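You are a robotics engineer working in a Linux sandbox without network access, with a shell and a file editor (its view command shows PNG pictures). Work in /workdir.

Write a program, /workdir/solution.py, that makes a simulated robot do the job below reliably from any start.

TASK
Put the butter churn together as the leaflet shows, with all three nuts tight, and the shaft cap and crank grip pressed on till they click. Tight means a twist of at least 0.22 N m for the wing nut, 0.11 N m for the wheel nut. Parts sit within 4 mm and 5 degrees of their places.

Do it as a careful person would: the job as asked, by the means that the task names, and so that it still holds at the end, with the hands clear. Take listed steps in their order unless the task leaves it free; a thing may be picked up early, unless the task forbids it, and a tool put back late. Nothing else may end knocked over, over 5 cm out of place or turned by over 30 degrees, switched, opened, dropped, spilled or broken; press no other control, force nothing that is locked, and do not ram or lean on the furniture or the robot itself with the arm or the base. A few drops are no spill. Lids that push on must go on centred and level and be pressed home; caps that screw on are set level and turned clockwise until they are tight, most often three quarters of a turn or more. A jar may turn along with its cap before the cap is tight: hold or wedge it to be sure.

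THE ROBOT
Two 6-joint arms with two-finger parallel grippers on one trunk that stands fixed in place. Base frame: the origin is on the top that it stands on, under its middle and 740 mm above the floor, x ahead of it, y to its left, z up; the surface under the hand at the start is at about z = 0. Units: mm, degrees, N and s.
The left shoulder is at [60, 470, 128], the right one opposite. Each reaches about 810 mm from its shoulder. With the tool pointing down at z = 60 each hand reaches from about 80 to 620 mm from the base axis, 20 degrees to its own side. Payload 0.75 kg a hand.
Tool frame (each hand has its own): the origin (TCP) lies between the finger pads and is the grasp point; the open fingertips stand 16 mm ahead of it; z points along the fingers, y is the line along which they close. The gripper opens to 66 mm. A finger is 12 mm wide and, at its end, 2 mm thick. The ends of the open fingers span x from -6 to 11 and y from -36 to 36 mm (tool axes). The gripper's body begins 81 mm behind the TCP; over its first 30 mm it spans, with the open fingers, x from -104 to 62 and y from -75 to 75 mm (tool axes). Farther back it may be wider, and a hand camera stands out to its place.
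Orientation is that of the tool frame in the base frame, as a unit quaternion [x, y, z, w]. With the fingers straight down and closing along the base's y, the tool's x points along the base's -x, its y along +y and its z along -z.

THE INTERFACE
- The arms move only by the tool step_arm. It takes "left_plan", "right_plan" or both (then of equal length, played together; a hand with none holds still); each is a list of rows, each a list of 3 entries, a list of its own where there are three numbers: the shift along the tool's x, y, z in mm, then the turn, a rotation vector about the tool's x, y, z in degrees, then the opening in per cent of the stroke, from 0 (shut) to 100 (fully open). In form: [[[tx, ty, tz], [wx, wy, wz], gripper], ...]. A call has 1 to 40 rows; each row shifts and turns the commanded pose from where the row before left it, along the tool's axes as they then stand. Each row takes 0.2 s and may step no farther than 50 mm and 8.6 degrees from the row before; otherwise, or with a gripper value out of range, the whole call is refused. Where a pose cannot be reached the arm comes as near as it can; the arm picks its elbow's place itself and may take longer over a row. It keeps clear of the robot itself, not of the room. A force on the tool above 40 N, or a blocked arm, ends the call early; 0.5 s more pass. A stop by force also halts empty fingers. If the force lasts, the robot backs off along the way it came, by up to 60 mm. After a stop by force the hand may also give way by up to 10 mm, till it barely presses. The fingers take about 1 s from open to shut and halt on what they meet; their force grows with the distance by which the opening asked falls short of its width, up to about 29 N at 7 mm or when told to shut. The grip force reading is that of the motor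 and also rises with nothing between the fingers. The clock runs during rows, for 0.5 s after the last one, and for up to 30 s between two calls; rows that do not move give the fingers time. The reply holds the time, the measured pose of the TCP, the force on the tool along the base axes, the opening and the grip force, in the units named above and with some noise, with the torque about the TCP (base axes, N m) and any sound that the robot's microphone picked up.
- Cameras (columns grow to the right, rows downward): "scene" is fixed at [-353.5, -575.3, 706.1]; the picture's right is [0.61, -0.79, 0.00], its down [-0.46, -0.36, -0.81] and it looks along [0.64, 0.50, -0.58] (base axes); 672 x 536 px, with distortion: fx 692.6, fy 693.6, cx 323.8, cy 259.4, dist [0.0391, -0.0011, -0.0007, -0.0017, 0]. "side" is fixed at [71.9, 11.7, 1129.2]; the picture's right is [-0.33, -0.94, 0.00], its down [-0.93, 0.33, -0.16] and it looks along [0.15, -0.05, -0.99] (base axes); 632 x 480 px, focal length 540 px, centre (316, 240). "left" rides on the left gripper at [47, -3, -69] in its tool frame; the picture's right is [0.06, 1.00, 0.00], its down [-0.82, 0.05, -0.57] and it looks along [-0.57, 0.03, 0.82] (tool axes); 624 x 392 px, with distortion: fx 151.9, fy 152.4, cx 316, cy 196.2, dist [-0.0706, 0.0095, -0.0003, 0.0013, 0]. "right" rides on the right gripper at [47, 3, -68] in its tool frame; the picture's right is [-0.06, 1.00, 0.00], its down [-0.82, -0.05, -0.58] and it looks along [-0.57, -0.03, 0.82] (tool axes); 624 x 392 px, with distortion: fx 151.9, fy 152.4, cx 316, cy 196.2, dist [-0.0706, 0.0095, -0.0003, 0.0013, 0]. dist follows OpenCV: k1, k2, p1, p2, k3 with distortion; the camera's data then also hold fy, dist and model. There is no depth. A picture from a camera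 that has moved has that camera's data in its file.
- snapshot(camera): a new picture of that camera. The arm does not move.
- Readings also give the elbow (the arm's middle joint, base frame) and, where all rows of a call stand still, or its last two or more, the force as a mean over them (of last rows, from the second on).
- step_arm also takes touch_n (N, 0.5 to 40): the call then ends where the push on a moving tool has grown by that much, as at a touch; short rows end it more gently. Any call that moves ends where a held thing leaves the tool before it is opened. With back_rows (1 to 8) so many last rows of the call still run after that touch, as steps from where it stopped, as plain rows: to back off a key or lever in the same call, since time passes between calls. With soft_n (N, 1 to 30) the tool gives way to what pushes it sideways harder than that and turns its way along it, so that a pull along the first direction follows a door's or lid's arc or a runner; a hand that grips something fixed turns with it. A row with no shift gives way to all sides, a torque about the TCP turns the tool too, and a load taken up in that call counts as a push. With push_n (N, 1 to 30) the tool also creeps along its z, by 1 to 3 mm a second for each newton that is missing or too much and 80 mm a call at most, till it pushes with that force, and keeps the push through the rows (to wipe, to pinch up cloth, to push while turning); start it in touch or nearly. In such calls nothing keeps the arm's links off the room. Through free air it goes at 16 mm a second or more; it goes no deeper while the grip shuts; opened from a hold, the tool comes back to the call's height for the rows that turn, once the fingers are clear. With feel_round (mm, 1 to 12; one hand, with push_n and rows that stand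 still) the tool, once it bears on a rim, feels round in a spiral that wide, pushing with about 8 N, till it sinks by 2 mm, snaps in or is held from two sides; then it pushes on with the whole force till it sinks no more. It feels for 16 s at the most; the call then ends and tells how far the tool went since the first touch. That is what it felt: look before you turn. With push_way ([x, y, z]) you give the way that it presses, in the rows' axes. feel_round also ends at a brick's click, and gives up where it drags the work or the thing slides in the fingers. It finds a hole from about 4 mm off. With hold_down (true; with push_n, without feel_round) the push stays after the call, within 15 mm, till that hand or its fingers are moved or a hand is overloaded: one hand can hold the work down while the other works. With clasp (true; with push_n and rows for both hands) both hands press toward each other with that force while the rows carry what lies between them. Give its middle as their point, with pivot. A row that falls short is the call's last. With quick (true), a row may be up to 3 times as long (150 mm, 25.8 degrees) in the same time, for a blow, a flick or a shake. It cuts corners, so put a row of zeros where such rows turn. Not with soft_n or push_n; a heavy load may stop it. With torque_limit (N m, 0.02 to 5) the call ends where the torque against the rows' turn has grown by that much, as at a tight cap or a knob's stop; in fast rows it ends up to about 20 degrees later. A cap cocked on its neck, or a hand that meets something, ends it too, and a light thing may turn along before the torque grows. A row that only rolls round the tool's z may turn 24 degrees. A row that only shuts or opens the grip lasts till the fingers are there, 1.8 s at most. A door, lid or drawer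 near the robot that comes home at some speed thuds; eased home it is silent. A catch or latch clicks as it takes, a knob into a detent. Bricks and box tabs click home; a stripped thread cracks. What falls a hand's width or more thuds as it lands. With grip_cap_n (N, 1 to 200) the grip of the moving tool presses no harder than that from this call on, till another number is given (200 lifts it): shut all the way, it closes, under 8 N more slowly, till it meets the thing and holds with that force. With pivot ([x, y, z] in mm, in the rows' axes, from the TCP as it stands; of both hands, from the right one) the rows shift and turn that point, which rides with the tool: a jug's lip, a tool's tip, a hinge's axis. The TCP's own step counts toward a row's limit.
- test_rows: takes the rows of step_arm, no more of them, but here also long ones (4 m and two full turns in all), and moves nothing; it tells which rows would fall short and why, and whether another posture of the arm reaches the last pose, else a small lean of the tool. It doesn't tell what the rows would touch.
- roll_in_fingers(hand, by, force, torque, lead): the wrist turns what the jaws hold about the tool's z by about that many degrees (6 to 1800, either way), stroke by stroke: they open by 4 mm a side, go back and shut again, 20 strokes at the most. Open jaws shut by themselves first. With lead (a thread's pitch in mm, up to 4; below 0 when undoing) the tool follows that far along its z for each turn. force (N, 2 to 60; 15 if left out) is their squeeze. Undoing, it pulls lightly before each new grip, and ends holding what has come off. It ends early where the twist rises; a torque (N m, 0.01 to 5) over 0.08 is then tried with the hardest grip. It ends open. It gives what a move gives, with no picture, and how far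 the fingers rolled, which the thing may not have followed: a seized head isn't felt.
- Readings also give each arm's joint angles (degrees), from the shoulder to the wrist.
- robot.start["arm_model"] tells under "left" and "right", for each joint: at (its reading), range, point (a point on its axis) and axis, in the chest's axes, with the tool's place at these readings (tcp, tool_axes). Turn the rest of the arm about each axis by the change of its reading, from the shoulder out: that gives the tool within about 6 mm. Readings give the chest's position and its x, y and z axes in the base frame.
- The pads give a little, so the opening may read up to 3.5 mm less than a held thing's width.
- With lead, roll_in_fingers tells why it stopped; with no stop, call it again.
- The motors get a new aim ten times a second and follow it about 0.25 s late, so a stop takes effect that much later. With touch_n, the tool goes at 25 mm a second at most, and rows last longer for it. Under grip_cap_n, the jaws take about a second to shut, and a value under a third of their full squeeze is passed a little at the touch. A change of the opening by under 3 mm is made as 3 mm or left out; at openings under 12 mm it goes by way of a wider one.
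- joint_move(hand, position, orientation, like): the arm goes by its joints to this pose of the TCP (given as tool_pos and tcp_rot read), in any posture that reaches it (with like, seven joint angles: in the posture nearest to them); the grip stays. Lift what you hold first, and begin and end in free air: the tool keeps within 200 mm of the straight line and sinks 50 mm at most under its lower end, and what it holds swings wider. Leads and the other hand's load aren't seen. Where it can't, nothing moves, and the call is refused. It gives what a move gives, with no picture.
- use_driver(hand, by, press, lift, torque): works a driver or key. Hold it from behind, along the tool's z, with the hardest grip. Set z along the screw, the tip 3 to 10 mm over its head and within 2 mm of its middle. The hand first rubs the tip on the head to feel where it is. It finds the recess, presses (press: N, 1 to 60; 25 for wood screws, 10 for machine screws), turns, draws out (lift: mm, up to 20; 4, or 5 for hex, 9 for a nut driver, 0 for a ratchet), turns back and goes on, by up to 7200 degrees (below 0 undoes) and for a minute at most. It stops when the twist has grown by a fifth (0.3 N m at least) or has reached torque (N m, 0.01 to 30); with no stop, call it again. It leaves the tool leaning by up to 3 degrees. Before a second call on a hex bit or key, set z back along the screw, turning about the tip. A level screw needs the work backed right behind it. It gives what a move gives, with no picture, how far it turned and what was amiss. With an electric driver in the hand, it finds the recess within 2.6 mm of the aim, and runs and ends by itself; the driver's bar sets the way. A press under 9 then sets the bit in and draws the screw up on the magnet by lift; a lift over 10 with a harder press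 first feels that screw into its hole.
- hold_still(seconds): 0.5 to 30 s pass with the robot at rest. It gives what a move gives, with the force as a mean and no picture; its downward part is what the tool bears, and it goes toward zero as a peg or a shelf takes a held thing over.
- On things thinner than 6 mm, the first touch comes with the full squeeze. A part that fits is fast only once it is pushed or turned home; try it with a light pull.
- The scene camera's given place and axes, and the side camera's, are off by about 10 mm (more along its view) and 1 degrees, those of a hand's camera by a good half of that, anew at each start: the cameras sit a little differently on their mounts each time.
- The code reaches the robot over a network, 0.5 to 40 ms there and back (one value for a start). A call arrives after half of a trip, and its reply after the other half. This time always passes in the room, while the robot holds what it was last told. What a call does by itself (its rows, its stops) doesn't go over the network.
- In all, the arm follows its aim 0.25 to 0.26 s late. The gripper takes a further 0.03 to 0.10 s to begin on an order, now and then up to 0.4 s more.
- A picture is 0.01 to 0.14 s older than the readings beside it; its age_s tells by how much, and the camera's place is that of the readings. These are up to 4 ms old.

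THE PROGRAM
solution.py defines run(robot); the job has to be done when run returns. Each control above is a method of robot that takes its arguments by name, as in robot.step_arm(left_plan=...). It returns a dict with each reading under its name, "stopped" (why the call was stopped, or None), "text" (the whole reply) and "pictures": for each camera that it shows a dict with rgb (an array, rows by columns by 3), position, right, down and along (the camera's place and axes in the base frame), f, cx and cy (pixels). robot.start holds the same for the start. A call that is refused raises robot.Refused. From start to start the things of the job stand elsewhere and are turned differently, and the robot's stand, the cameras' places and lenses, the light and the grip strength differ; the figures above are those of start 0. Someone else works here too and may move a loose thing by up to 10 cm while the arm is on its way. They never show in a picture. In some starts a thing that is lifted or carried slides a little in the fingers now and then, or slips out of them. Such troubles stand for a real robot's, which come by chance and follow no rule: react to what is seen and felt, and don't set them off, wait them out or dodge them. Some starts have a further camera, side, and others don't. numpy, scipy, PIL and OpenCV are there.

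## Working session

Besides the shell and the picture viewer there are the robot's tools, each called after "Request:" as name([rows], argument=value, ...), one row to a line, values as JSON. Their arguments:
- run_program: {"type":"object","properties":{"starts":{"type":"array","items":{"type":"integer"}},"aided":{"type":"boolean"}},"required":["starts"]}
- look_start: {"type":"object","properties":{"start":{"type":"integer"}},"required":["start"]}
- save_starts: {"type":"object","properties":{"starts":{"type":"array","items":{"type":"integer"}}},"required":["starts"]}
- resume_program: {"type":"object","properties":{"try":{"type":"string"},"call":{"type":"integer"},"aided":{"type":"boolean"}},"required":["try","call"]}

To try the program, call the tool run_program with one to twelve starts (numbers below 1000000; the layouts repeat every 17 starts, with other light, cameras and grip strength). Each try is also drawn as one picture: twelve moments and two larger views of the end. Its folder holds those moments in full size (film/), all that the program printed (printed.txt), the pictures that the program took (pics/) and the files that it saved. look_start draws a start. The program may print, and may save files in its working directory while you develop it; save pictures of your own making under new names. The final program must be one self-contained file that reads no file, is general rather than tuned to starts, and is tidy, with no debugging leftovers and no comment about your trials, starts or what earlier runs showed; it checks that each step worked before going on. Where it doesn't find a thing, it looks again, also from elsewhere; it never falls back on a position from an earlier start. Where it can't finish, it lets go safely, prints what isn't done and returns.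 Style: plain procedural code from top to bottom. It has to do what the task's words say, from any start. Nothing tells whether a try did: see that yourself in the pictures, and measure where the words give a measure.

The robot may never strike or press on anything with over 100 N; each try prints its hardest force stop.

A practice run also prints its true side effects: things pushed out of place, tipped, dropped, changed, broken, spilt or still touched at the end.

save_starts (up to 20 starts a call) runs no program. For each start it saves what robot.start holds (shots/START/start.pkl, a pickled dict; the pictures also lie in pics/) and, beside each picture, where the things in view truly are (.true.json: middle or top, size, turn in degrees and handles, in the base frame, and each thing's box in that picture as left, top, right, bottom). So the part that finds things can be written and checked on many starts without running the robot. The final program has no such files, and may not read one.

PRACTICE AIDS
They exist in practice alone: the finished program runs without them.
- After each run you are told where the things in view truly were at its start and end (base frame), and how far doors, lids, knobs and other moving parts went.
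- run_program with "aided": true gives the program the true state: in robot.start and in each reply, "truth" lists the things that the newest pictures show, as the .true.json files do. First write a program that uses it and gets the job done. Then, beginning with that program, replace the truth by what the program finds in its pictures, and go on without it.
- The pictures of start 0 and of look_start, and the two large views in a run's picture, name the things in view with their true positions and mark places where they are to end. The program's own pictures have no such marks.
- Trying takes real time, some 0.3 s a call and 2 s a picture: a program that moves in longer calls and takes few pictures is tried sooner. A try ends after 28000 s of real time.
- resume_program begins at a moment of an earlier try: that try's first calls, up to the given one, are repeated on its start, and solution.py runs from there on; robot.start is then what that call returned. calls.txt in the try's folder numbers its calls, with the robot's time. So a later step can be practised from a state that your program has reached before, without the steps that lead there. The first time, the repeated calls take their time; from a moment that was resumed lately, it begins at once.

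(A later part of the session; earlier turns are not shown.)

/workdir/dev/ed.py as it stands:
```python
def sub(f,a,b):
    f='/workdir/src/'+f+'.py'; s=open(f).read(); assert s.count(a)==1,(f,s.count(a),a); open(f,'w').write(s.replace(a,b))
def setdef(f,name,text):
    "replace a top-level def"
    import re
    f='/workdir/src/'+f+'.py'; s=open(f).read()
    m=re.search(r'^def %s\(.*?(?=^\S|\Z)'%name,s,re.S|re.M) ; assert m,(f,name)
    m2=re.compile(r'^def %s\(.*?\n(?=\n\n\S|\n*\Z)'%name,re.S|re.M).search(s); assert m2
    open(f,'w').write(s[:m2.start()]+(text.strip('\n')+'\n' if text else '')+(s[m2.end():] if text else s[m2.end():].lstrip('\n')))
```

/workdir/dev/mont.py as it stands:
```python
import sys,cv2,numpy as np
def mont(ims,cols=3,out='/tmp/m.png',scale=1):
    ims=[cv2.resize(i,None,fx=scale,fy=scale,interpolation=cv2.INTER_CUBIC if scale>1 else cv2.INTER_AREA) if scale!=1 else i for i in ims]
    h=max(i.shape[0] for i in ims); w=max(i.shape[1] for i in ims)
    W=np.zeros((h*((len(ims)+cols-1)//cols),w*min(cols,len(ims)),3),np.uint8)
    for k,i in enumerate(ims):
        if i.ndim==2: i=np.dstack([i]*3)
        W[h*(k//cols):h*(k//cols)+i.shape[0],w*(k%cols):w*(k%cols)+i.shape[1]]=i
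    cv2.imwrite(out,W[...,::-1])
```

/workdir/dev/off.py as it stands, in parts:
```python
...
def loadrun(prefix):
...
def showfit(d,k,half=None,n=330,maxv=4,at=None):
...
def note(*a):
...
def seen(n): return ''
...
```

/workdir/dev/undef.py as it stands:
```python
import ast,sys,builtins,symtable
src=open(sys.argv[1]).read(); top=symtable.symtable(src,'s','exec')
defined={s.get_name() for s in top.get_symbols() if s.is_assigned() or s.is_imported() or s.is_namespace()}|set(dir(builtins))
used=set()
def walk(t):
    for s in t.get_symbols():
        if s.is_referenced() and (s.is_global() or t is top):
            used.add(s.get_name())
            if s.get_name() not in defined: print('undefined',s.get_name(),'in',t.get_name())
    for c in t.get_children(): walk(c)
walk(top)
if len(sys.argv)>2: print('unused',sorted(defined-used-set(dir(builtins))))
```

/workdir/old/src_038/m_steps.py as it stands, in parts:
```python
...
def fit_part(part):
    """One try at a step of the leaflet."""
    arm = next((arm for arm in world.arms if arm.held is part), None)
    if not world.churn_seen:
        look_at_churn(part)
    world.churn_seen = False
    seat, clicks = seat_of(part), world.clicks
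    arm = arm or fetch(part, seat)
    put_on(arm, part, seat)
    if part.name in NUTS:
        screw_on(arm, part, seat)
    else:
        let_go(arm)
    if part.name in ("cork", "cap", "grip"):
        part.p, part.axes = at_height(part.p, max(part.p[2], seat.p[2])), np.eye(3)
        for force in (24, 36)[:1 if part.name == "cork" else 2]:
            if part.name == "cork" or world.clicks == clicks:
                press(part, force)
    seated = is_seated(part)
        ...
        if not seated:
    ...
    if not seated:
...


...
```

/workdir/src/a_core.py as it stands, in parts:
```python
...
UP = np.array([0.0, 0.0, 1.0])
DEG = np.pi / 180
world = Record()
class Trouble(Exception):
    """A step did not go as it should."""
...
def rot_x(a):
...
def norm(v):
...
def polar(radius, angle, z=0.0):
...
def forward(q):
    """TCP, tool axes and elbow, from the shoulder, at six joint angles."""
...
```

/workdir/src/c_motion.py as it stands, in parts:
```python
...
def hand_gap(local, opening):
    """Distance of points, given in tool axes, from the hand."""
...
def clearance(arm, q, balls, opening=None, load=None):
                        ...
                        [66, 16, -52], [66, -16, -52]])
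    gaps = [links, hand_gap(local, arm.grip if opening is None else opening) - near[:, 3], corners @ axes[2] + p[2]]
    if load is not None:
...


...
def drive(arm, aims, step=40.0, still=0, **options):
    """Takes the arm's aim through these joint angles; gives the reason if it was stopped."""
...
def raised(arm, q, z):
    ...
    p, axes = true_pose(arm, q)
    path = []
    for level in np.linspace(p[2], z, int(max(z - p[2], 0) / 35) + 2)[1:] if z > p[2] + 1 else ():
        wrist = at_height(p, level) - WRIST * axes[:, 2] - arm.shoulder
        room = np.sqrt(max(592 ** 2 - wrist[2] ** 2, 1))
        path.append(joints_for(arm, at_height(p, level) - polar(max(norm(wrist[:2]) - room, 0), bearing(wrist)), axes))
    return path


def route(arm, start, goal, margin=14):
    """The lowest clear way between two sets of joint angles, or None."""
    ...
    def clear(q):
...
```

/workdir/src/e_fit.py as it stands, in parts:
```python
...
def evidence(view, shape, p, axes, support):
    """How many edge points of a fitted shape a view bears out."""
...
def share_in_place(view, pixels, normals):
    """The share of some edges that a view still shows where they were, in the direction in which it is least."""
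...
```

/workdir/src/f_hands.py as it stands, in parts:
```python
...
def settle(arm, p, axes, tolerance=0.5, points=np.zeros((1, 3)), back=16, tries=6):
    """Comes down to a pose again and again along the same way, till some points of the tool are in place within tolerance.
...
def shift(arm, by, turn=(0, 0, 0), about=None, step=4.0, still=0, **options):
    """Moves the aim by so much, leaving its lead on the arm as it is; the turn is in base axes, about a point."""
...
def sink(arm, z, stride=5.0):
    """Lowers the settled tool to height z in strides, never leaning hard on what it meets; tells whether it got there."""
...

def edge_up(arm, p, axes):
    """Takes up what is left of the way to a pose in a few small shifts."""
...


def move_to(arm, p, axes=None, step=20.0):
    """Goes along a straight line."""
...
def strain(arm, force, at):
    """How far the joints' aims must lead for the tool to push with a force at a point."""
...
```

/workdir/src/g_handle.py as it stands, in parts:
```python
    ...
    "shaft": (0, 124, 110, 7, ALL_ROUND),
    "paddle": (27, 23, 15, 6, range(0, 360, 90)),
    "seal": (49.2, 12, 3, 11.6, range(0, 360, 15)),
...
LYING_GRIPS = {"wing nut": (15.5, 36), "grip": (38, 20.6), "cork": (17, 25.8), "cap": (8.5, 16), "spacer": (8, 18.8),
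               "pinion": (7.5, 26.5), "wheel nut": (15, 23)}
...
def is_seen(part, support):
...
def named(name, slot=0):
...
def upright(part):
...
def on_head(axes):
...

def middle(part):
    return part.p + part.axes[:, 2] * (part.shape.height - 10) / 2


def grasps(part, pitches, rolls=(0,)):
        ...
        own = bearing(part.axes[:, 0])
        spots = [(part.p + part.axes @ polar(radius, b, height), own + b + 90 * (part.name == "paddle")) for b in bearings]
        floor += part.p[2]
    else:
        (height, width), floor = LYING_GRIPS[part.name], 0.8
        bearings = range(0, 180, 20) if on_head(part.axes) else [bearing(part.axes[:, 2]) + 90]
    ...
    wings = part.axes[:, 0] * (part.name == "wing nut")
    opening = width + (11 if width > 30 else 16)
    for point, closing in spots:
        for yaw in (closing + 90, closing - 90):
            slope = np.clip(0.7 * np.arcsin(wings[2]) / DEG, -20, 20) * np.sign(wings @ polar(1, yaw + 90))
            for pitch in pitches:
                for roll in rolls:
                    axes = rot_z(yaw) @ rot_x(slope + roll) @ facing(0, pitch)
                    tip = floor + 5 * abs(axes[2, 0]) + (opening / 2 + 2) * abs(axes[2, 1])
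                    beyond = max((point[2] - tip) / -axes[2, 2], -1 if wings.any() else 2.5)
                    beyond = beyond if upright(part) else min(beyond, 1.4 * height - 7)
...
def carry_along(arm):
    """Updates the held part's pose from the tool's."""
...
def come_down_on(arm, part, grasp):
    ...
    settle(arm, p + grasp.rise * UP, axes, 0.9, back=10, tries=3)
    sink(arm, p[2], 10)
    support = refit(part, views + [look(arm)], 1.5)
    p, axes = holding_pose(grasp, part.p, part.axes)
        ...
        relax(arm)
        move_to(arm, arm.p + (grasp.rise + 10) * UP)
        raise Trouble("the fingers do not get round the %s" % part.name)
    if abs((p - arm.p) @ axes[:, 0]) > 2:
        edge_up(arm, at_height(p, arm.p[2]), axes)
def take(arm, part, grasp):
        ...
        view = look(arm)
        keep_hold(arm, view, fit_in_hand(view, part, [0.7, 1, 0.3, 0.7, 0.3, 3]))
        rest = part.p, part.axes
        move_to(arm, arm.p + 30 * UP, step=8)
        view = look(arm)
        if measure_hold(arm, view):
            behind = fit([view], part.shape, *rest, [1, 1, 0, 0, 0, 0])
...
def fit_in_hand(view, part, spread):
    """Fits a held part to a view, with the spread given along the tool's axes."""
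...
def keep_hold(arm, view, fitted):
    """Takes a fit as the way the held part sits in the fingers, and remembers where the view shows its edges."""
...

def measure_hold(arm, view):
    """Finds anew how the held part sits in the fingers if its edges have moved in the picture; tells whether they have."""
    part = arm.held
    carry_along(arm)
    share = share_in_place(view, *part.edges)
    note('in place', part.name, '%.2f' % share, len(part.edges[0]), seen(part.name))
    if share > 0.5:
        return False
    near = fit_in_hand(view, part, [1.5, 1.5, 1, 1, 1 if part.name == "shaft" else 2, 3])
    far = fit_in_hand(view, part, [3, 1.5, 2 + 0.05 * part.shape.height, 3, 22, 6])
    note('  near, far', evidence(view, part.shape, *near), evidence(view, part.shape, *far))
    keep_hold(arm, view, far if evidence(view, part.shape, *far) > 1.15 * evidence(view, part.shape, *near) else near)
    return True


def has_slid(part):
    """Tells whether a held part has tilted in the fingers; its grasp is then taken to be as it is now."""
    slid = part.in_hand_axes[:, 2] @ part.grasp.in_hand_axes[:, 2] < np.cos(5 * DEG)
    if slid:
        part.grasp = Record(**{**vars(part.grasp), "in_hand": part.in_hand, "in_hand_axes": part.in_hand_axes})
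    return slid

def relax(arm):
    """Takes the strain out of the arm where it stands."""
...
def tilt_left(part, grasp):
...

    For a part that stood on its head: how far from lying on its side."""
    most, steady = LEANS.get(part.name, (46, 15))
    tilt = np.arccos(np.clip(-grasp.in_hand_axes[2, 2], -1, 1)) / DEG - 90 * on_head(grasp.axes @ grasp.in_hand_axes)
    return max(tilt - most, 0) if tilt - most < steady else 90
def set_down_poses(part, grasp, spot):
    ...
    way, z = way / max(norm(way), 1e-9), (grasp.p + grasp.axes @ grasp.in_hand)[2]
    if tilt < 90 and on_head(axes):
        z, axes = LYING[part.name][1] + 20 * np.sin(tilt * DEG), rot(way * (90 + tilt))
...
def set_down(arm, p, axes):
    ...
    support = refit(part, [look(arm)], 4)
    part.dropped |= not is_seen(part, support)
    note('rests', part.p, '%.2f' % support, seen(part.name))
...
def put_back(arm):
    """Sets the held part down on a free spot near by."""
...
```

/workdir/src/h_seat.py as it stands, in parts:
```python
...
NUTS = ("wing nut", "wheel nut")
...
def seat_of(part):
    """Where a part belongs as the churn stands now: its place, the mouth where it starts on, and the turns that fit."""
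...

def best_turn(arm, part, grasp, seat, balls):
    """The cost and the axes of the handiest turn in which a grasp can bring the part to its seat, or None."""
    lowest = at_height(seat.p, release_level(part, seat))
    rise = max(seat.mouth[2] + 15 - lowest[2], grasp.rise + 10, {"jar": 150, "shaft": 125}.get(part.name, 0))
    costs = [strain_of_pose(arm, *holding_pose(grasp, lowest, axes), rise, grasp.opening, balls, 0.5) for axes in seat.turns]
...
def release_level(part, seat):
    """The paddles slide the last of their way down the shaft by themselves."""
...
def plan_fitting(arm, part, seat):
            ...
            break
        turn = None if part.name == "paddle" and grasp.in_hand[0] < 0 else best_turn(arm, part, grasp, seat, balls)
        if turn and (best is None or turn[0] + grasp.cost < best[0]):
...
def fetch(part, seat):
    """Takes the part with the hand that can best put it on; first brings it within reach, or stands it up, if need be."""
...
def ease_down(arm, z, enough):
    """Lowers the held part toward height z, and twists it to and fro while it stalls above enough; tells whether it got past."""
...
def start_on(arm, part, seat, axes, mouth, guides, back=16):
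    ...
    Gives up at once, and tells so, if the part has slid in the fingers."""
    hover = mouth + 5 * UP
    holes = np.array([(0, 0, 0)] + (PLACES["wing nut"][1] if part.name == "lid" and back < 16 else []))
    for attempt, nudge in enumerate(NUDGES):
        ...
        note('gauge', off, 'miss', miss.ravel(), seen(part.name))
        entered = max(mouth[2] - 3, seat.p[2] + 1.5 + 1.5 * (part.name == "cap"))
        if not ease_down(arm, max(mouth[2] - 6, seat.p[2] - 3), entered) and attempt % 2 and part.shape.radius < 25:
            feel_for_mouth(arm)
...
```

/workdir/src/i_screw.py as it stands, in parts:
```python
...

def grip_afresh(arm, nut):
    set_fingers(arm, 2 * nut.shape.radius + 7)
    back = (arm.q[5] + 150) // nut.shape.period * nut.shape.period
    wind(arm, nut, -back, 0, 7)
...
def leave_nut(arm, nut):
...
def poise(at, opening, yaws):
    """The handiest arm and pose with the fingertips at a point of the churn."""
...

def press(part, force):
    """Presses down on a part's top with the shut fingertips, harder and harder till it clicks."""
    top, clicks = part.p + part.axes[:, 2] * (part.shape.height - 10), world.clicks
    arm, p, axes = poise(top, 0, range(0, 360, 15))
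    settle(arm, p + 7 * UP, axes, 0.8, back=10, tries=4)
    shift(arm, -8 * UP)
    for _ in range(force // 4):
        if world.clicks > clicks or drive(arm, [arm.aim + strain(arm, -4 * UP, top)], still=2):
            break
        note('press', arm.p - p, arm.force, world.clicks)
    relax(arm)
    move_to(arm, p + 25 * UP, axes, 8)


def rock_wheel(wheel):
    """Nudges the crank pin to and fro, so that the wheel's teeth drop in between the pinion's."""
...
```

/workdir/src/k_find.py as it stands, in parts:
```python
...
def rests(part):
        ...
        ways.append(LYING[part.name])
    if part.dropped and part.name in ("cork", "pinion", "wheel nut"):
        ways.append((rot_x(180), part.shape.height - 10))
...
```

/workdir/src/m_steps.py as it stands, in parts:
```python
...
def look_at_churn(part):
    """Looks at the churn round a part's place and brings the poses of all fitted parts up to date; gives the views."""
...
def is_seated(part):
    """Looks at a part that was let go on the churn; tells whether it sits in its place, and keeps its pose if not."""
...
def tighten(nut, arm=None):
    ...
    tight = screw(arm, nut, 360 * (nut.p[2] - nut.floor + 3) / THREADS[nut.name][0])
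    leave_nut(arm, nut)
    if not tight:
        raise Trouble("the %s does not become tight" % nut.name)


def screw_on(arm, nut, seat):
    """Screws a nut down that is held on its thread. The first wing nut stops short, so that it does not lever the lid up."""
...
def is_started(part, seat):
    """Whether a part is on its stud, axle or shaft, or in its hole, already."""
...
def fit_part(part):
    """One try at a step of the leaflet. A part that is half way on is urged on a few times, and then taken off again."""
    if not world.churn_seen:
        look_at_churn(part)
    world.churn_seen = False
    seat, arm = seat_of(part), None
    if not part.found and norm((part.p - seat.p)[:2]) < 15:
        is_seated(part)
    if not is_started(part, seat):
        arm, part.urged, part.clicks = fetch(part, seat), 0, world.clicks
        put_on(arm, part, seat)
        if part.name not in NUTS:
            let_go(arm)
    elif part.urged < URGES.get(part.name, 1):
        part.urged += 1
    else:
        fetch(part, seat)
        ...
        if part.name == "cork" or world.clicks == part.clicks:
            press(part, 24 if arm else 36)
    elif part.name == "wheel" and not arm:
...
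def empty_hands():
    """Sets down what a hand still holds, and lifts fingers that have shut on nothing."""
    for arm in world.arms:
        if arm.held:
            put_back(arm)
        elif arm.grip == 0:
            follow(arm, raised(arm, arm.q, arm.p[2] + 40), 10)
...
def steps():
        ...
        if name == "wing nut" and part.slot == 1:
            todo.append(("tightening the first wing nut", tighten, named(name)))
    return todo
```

```bash
cd /workdir; cat > /tmp/p1.py <<'E'
exec(open('/workdir/dev/ed.py').read())
# A: dense route checks, pauses at corners
sub('c_motion','''            path = []
            for a, b in zip(corners, corners[1:]):
                count = int(max(norm(forward(a)[0] - forward(b)[0]) / 34, abs(a - b).max() / 6)) + 1
                path += list(np.linspace(a, b, count + 1)[1:])
            if all(clear(q) for q in path[::2]) and all(clear(q) for q in path[1::2]):
                return path
''','''            path = []
            for a, b in zip(corners, corners[1:]):
                count = int(max(norm(forward(a)[0] - forward(b)[0]) / 34, abs(a - b).max() / 6)) + 1
                path += list(np.linspace(a, b, 4 * count + 1)[1:])
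                if count > 1 and load is not None:
                    path = path[:-4 * count] + [a] * 4 + path[-4 * count:] + [b] * 4
            if all(clear(q) for q in path[7::8] + path[3::8] + path[1::4] + path[::2] * (load is not None)):
                return path[3::4]
''')
sub('c_motion','hand_gap(local, arm.grip if opening is None else opening)','hand_gap(local, opening or max(arm.grip, arm.opening))')
# B
sub('h_seat','{"jar": 150, "shaft": 125}','{"jar": 150, "shaft": 125, "seal": 80}')
# D
sub('f_hands','''def edge_up(''','''def ease_off(arm, lead):
    """After sinking onto something, takes the aim back up till it leads by so much at most."""
    if arm.p[2] - arm.level > lead + 0.5:
        by = arm.p[2] - arm.level - lead
        shift(arm, by * UP)
        arm.level += by


def edge_up(''')
sub('i_screw','''def grip_afresh(arm, nut):
    set_fingers''','''def grip_afresh(arm, nut):
    relax(arm)
    set_fingers''')
sub('i_screw','''    leave_nut(arm, nut)
    raise Trouble("the %s is not on its thread"''','''    leave_nut(arm, nut)
    nut.found = nut.fitted
    raise Trouble("the %s is not on its thread"''')
sub('h_seat','''    if part.name not in NUTS:
        level = release_level(part, seat)
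        ease_down(arm, level - 3, level + 2.5)
''','''    if part.name not in NUTS:
        level = release_level(part, seat)
        ease_down(arm, level - 3, level + 2.5)
    ease_off(arm, 4)
''')
# E
sub('m_steps','''    if not world.churn_seen:
        look_at_churn(part)
    world.churn_seen = False
    seat, arm = seat_of(part), None
    if not part.found and norm((part.p - seat.p)[:2]) < 15:
        is_seated(part)
    if not is_started(part, seat):
        arm, part.urged, part.clicks = fetch(part, seat), 0, world.clicks
''','''    arm = next((arm for arm in world.arms if arm.held is part), None)
    if not part.found and norm((part.p - named("base").p)[:2]) < 130 and part.p[2] > 15:
        is_seated(part)
    elif not (world.churn_seen or arm):
        look_at_churn(part)
    seat, world.churn_seen = seat_of(part), False
    if arm or not is_started(part, seat):
        arm, part.urged, part.clicks = arm or fetch(part, seat), 0, world.clicks
''')
sub('m_steps','''    """Sets down what a hand still holds, and lifts fingers that have shut on nothing."""
    for arm in world.arms:
        if arm.held:
            put_back(arm)
        elif arm.grip == 0:''','''    """Sets down what a hand still holds, but for the shaft, which cannot stand; lifts fingers that have shut on nothing."""
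    for arm in world.arms:
        if arm.held and arm.held.name != "shaft":
            put_back(arm)
        elif arm.grip == 0 and not arm.held:''')
sub('m_steps','''def screw_on(''','''def tighten_first_nut():
    if not world.churn_seen:
        look_at_churn(named("wing nut"))
    tighten(named("wing nut"))


def screw_on(''')
sub('m_steps','''tighten, named(name)))''','''tighten_first_nut))''')
# F
sub('g_handle','''def middle(part):''','''def overturned(axes):
    """Whether a part is on its head or, as a wing nut can be, propped on its wings."""
    return axes[2, 2] < -0.3


def middle(part):''')
sub('g_handle','90 * on_head(grasp.axes @ grasp.in_hand_axes)','90 * overturned(grasp.axes @ grasp.in_hand_axes)')
sub('g_handle','    For a part that stood on its head: how far','    For an overturned part: how far')
sub('g_handle','if tilt < 90 and on_head(axes):','if tilt < 90 and overturned(axes):')
sub('g_handle','''    opening = width + (11 if width > 30 else 16)
    for point, closing in spots:
        for yaw in (closing + 90, closing - 90):
            slope = np.clip(0.7 * np.arcsin(wings[2]) / DEG, -20, 20) * np.sign(wings @ polar(1, yaw + 90))
            for pitch in pitches:
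                for roll in rolls:
''','''    opening = width + (9 if width > 31 else 16)
    for spot, closing in spots:
        for yaw in (closing + 90, closing - 90):
            slope = np.clip(0.6 * np.arcsin(wings[2]) / DEG, -20, 20) * np.sign(wings @ polar(1, yaw + 90))
            for pitch in pitches:
                point = spot + polar(19 * abs(wings[2]) * np.tan(pitch * DEG), yaw)  # over the lower wing's tip
                for roll in rolls if abs(wings[2]) < 0.15 else (0,):
''')
sub('g_handle','(height, width), floor = LYING_GRIPS[part.name], 0.8','(height, width), floor = LYING_GRIPS[part.name], 0.0')
sub('g_handle','-1 if wings.any() else 2.5)','-3 if wings.any() else 2.5)')
sub('g_handle','''    sink(arm, p[2], 10)
''','''    sink(arm, p[2] - 0.8 * (not upright(part)), 10)
    ease_off(arm, 2)
''')
sub('g_handle','''        move_to(arm, arm.p + (grasp.rise + 10) * UP)
        raise Trouble("the fingers have not got''','''        move_to(arm, arm.p + (grasp.rise + 10) * UP)
        part.dropped = True
        raise Trouble("the fingers have not got''')
sub('g_handle','part.dropped |= not is_seen(part, support)','part.dropped |= not (is_seen(part, support) and upright(part))')
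sub('k_find','''    if part.dropped and part.name in ("cork",''','''    if part.dropped and part.name == "wing nut":
        ways.append((rot_x(124), 12.7))
    if part.dropped and part.name in ("cork",''')
# G
setdef('g_handle','measure_hold','''
def measure_hold(arm, view):
    """Finds anew how the held part sits in the fingers if its edges have moved in the picture; tells whether they have.

    The worse it fits compared with when it was taken, the wider it is looked for."""
    part = arm.held
    carry_along(arm)
    share = share_in_place(view, *part.edges)
    note('in place', part.name, '%.2f' % share, len(part.edges[0]), seen(part.name))
    if share > 0.5:
        return False
    best, slide = fit_in_hand(view, part, [1.5, 1.5, 1, 1, 1 if part.name == "shaft" else 2, 3]), 2 + 0.05 * part.shape.height
    for below, turns in ((0.85, (3, 22, 6)), (0.65, (15, 10, 6)), (0.5, (3, 100, 6))):
        if best[2] < below * part.support:
            wide = fit_in_hand(view, part, [3, 1.5, slide, *turns])
            note('  near, far', evidence(view, part.shape, *best), evidence(view, part.shape, *wide), best[2], wide[2], part.support)
            if wide[2] > 1.15 * best[2] and evidence(view, part.shape, *wide) > 1.15 * evidence(view, part.shape, *best) + 3:
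                best = wide
    keep_hold(arm, view, best)
    return True
''')
sub('g_handle','''        keep_hold(arm, view, fit_in_hand(view, part, [0.7, 1, 0.3, 0.7, 0.3, 3]))
        rest = part.p, part.axes
''','''        *rest, part.support = fitted = fit_in_hand(view, part, [0.7, 1, 0.3, 0.7, 0.3, 3])
        keep_hold(arm, view, fitted)
''')
# H
setdef('i_screw','press','''
def press(part, force):
    """Presses down on a part's top with the shut fingertips, harder and harder up to a force, till it clicks."""
    top, clicks = part.p + part.axes[:, 2] * (part.shape.height - 10), world.clicks
    arm, p, axes = poise(top, 0, range(0, 360, 15))
    settle(arm, p + 7 * UP, axes, 0.8, back=10, tries=4)
    shift(arm, -8 * UP)
    for _ in range(force // 2):
        more = strain(arm, -np.clip(0.7 * (force - norm(arm.force)), -3, 4) * UP, top)
        if world.clicks > clicks or arm.p[2] < p[2] - 12 or drive(arm, [arm.aim + more], still=2):
            break
        note('press', arm.p - p, arm.force, world.clicks)
    relax(arm)
    move_to(arm, p + 25 * UP, axes, 8)
''')
sub('m_steps','press(part, 24 if arm else 36)','press(part, 22 if part.name == "cork" else 35)')
# I
sub('g_handle','"paddle": (27, 23, 15, 6, range(0, 360, 90)),','"paddle": (0, 23, 15, 30.5, (45, 135)),')
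sub('g_handle','own + b + 90 * (part.name == "paddle"))','own + b)')
sub('h_seat','None if part.name == "paddle" and grasp.in_hand[0] < 0 else best_turn','best_turn')
# J
sub('h_seat','''        entered = max(mouth[2] - 3, seat.p[2] + 1.5 + 1.5 * (part.name == "cap"))
        if not ease_down(arm, max(mouth[2] - 6, seat.p[2] - 3), entered)''','''        if not ease_down(arm, max(mouth[2] - depth - 3, seat.p[2] - 3), entered)''')
sub('h_seat','''    hover = mouth + 5 * UP
''','''    hover, depth = mouth + 5 * UP, 12 if part.name == "shaft" else 3
    entered = max(mouth[2] - depth, seat.p[2] + 1.5 + 1.5 * (part.name == "cap"))
''')
E
python3 /tmp/p1.py && ./build.sh dev/m30.py && python3 dev/undef.py; python3 - <<'P'
exec(open('/workdir/dev/off.py').read())
d=loadrun('044_start47'); ims=[]
for k,e in enumerate(d['fits']):
    if e['name']=='paddle' and e['call'] in (240,243,248) and max(e['spread'][3:])<=10: ims+=showfit(d,k,50,400,1)
mont(ims[:3],3)
P
```

```text
Traceback (most recent call last):
  File "/workdir/dev/undef.py", line 2, in <module>
    src=open(sys.argv[1]).read(); top=symtable.symtable(src,'s','exec')
             ~~~~~~~~^^^
IndexError: list index out of range
```

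View /tmp/m.png

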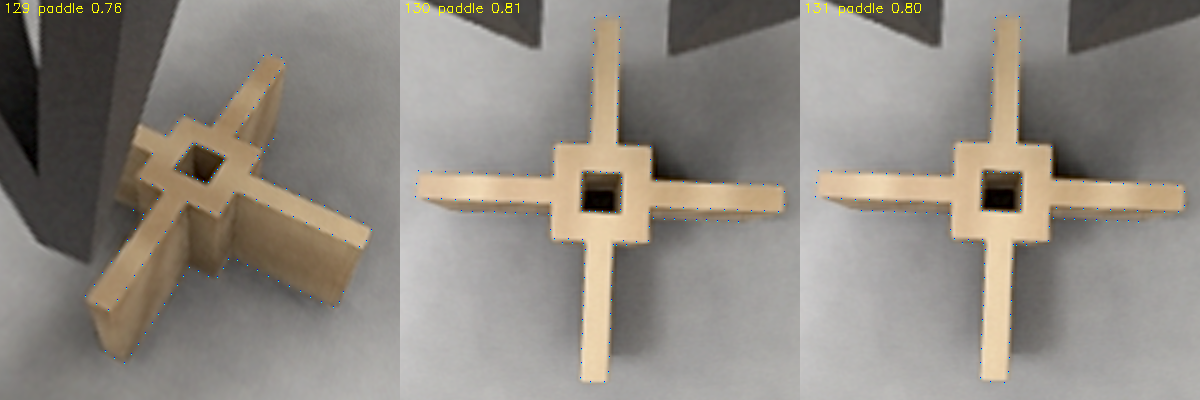

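```bash
cd /workdir; python3 dev/undef.py solution.py
```

```text
(no output)
```

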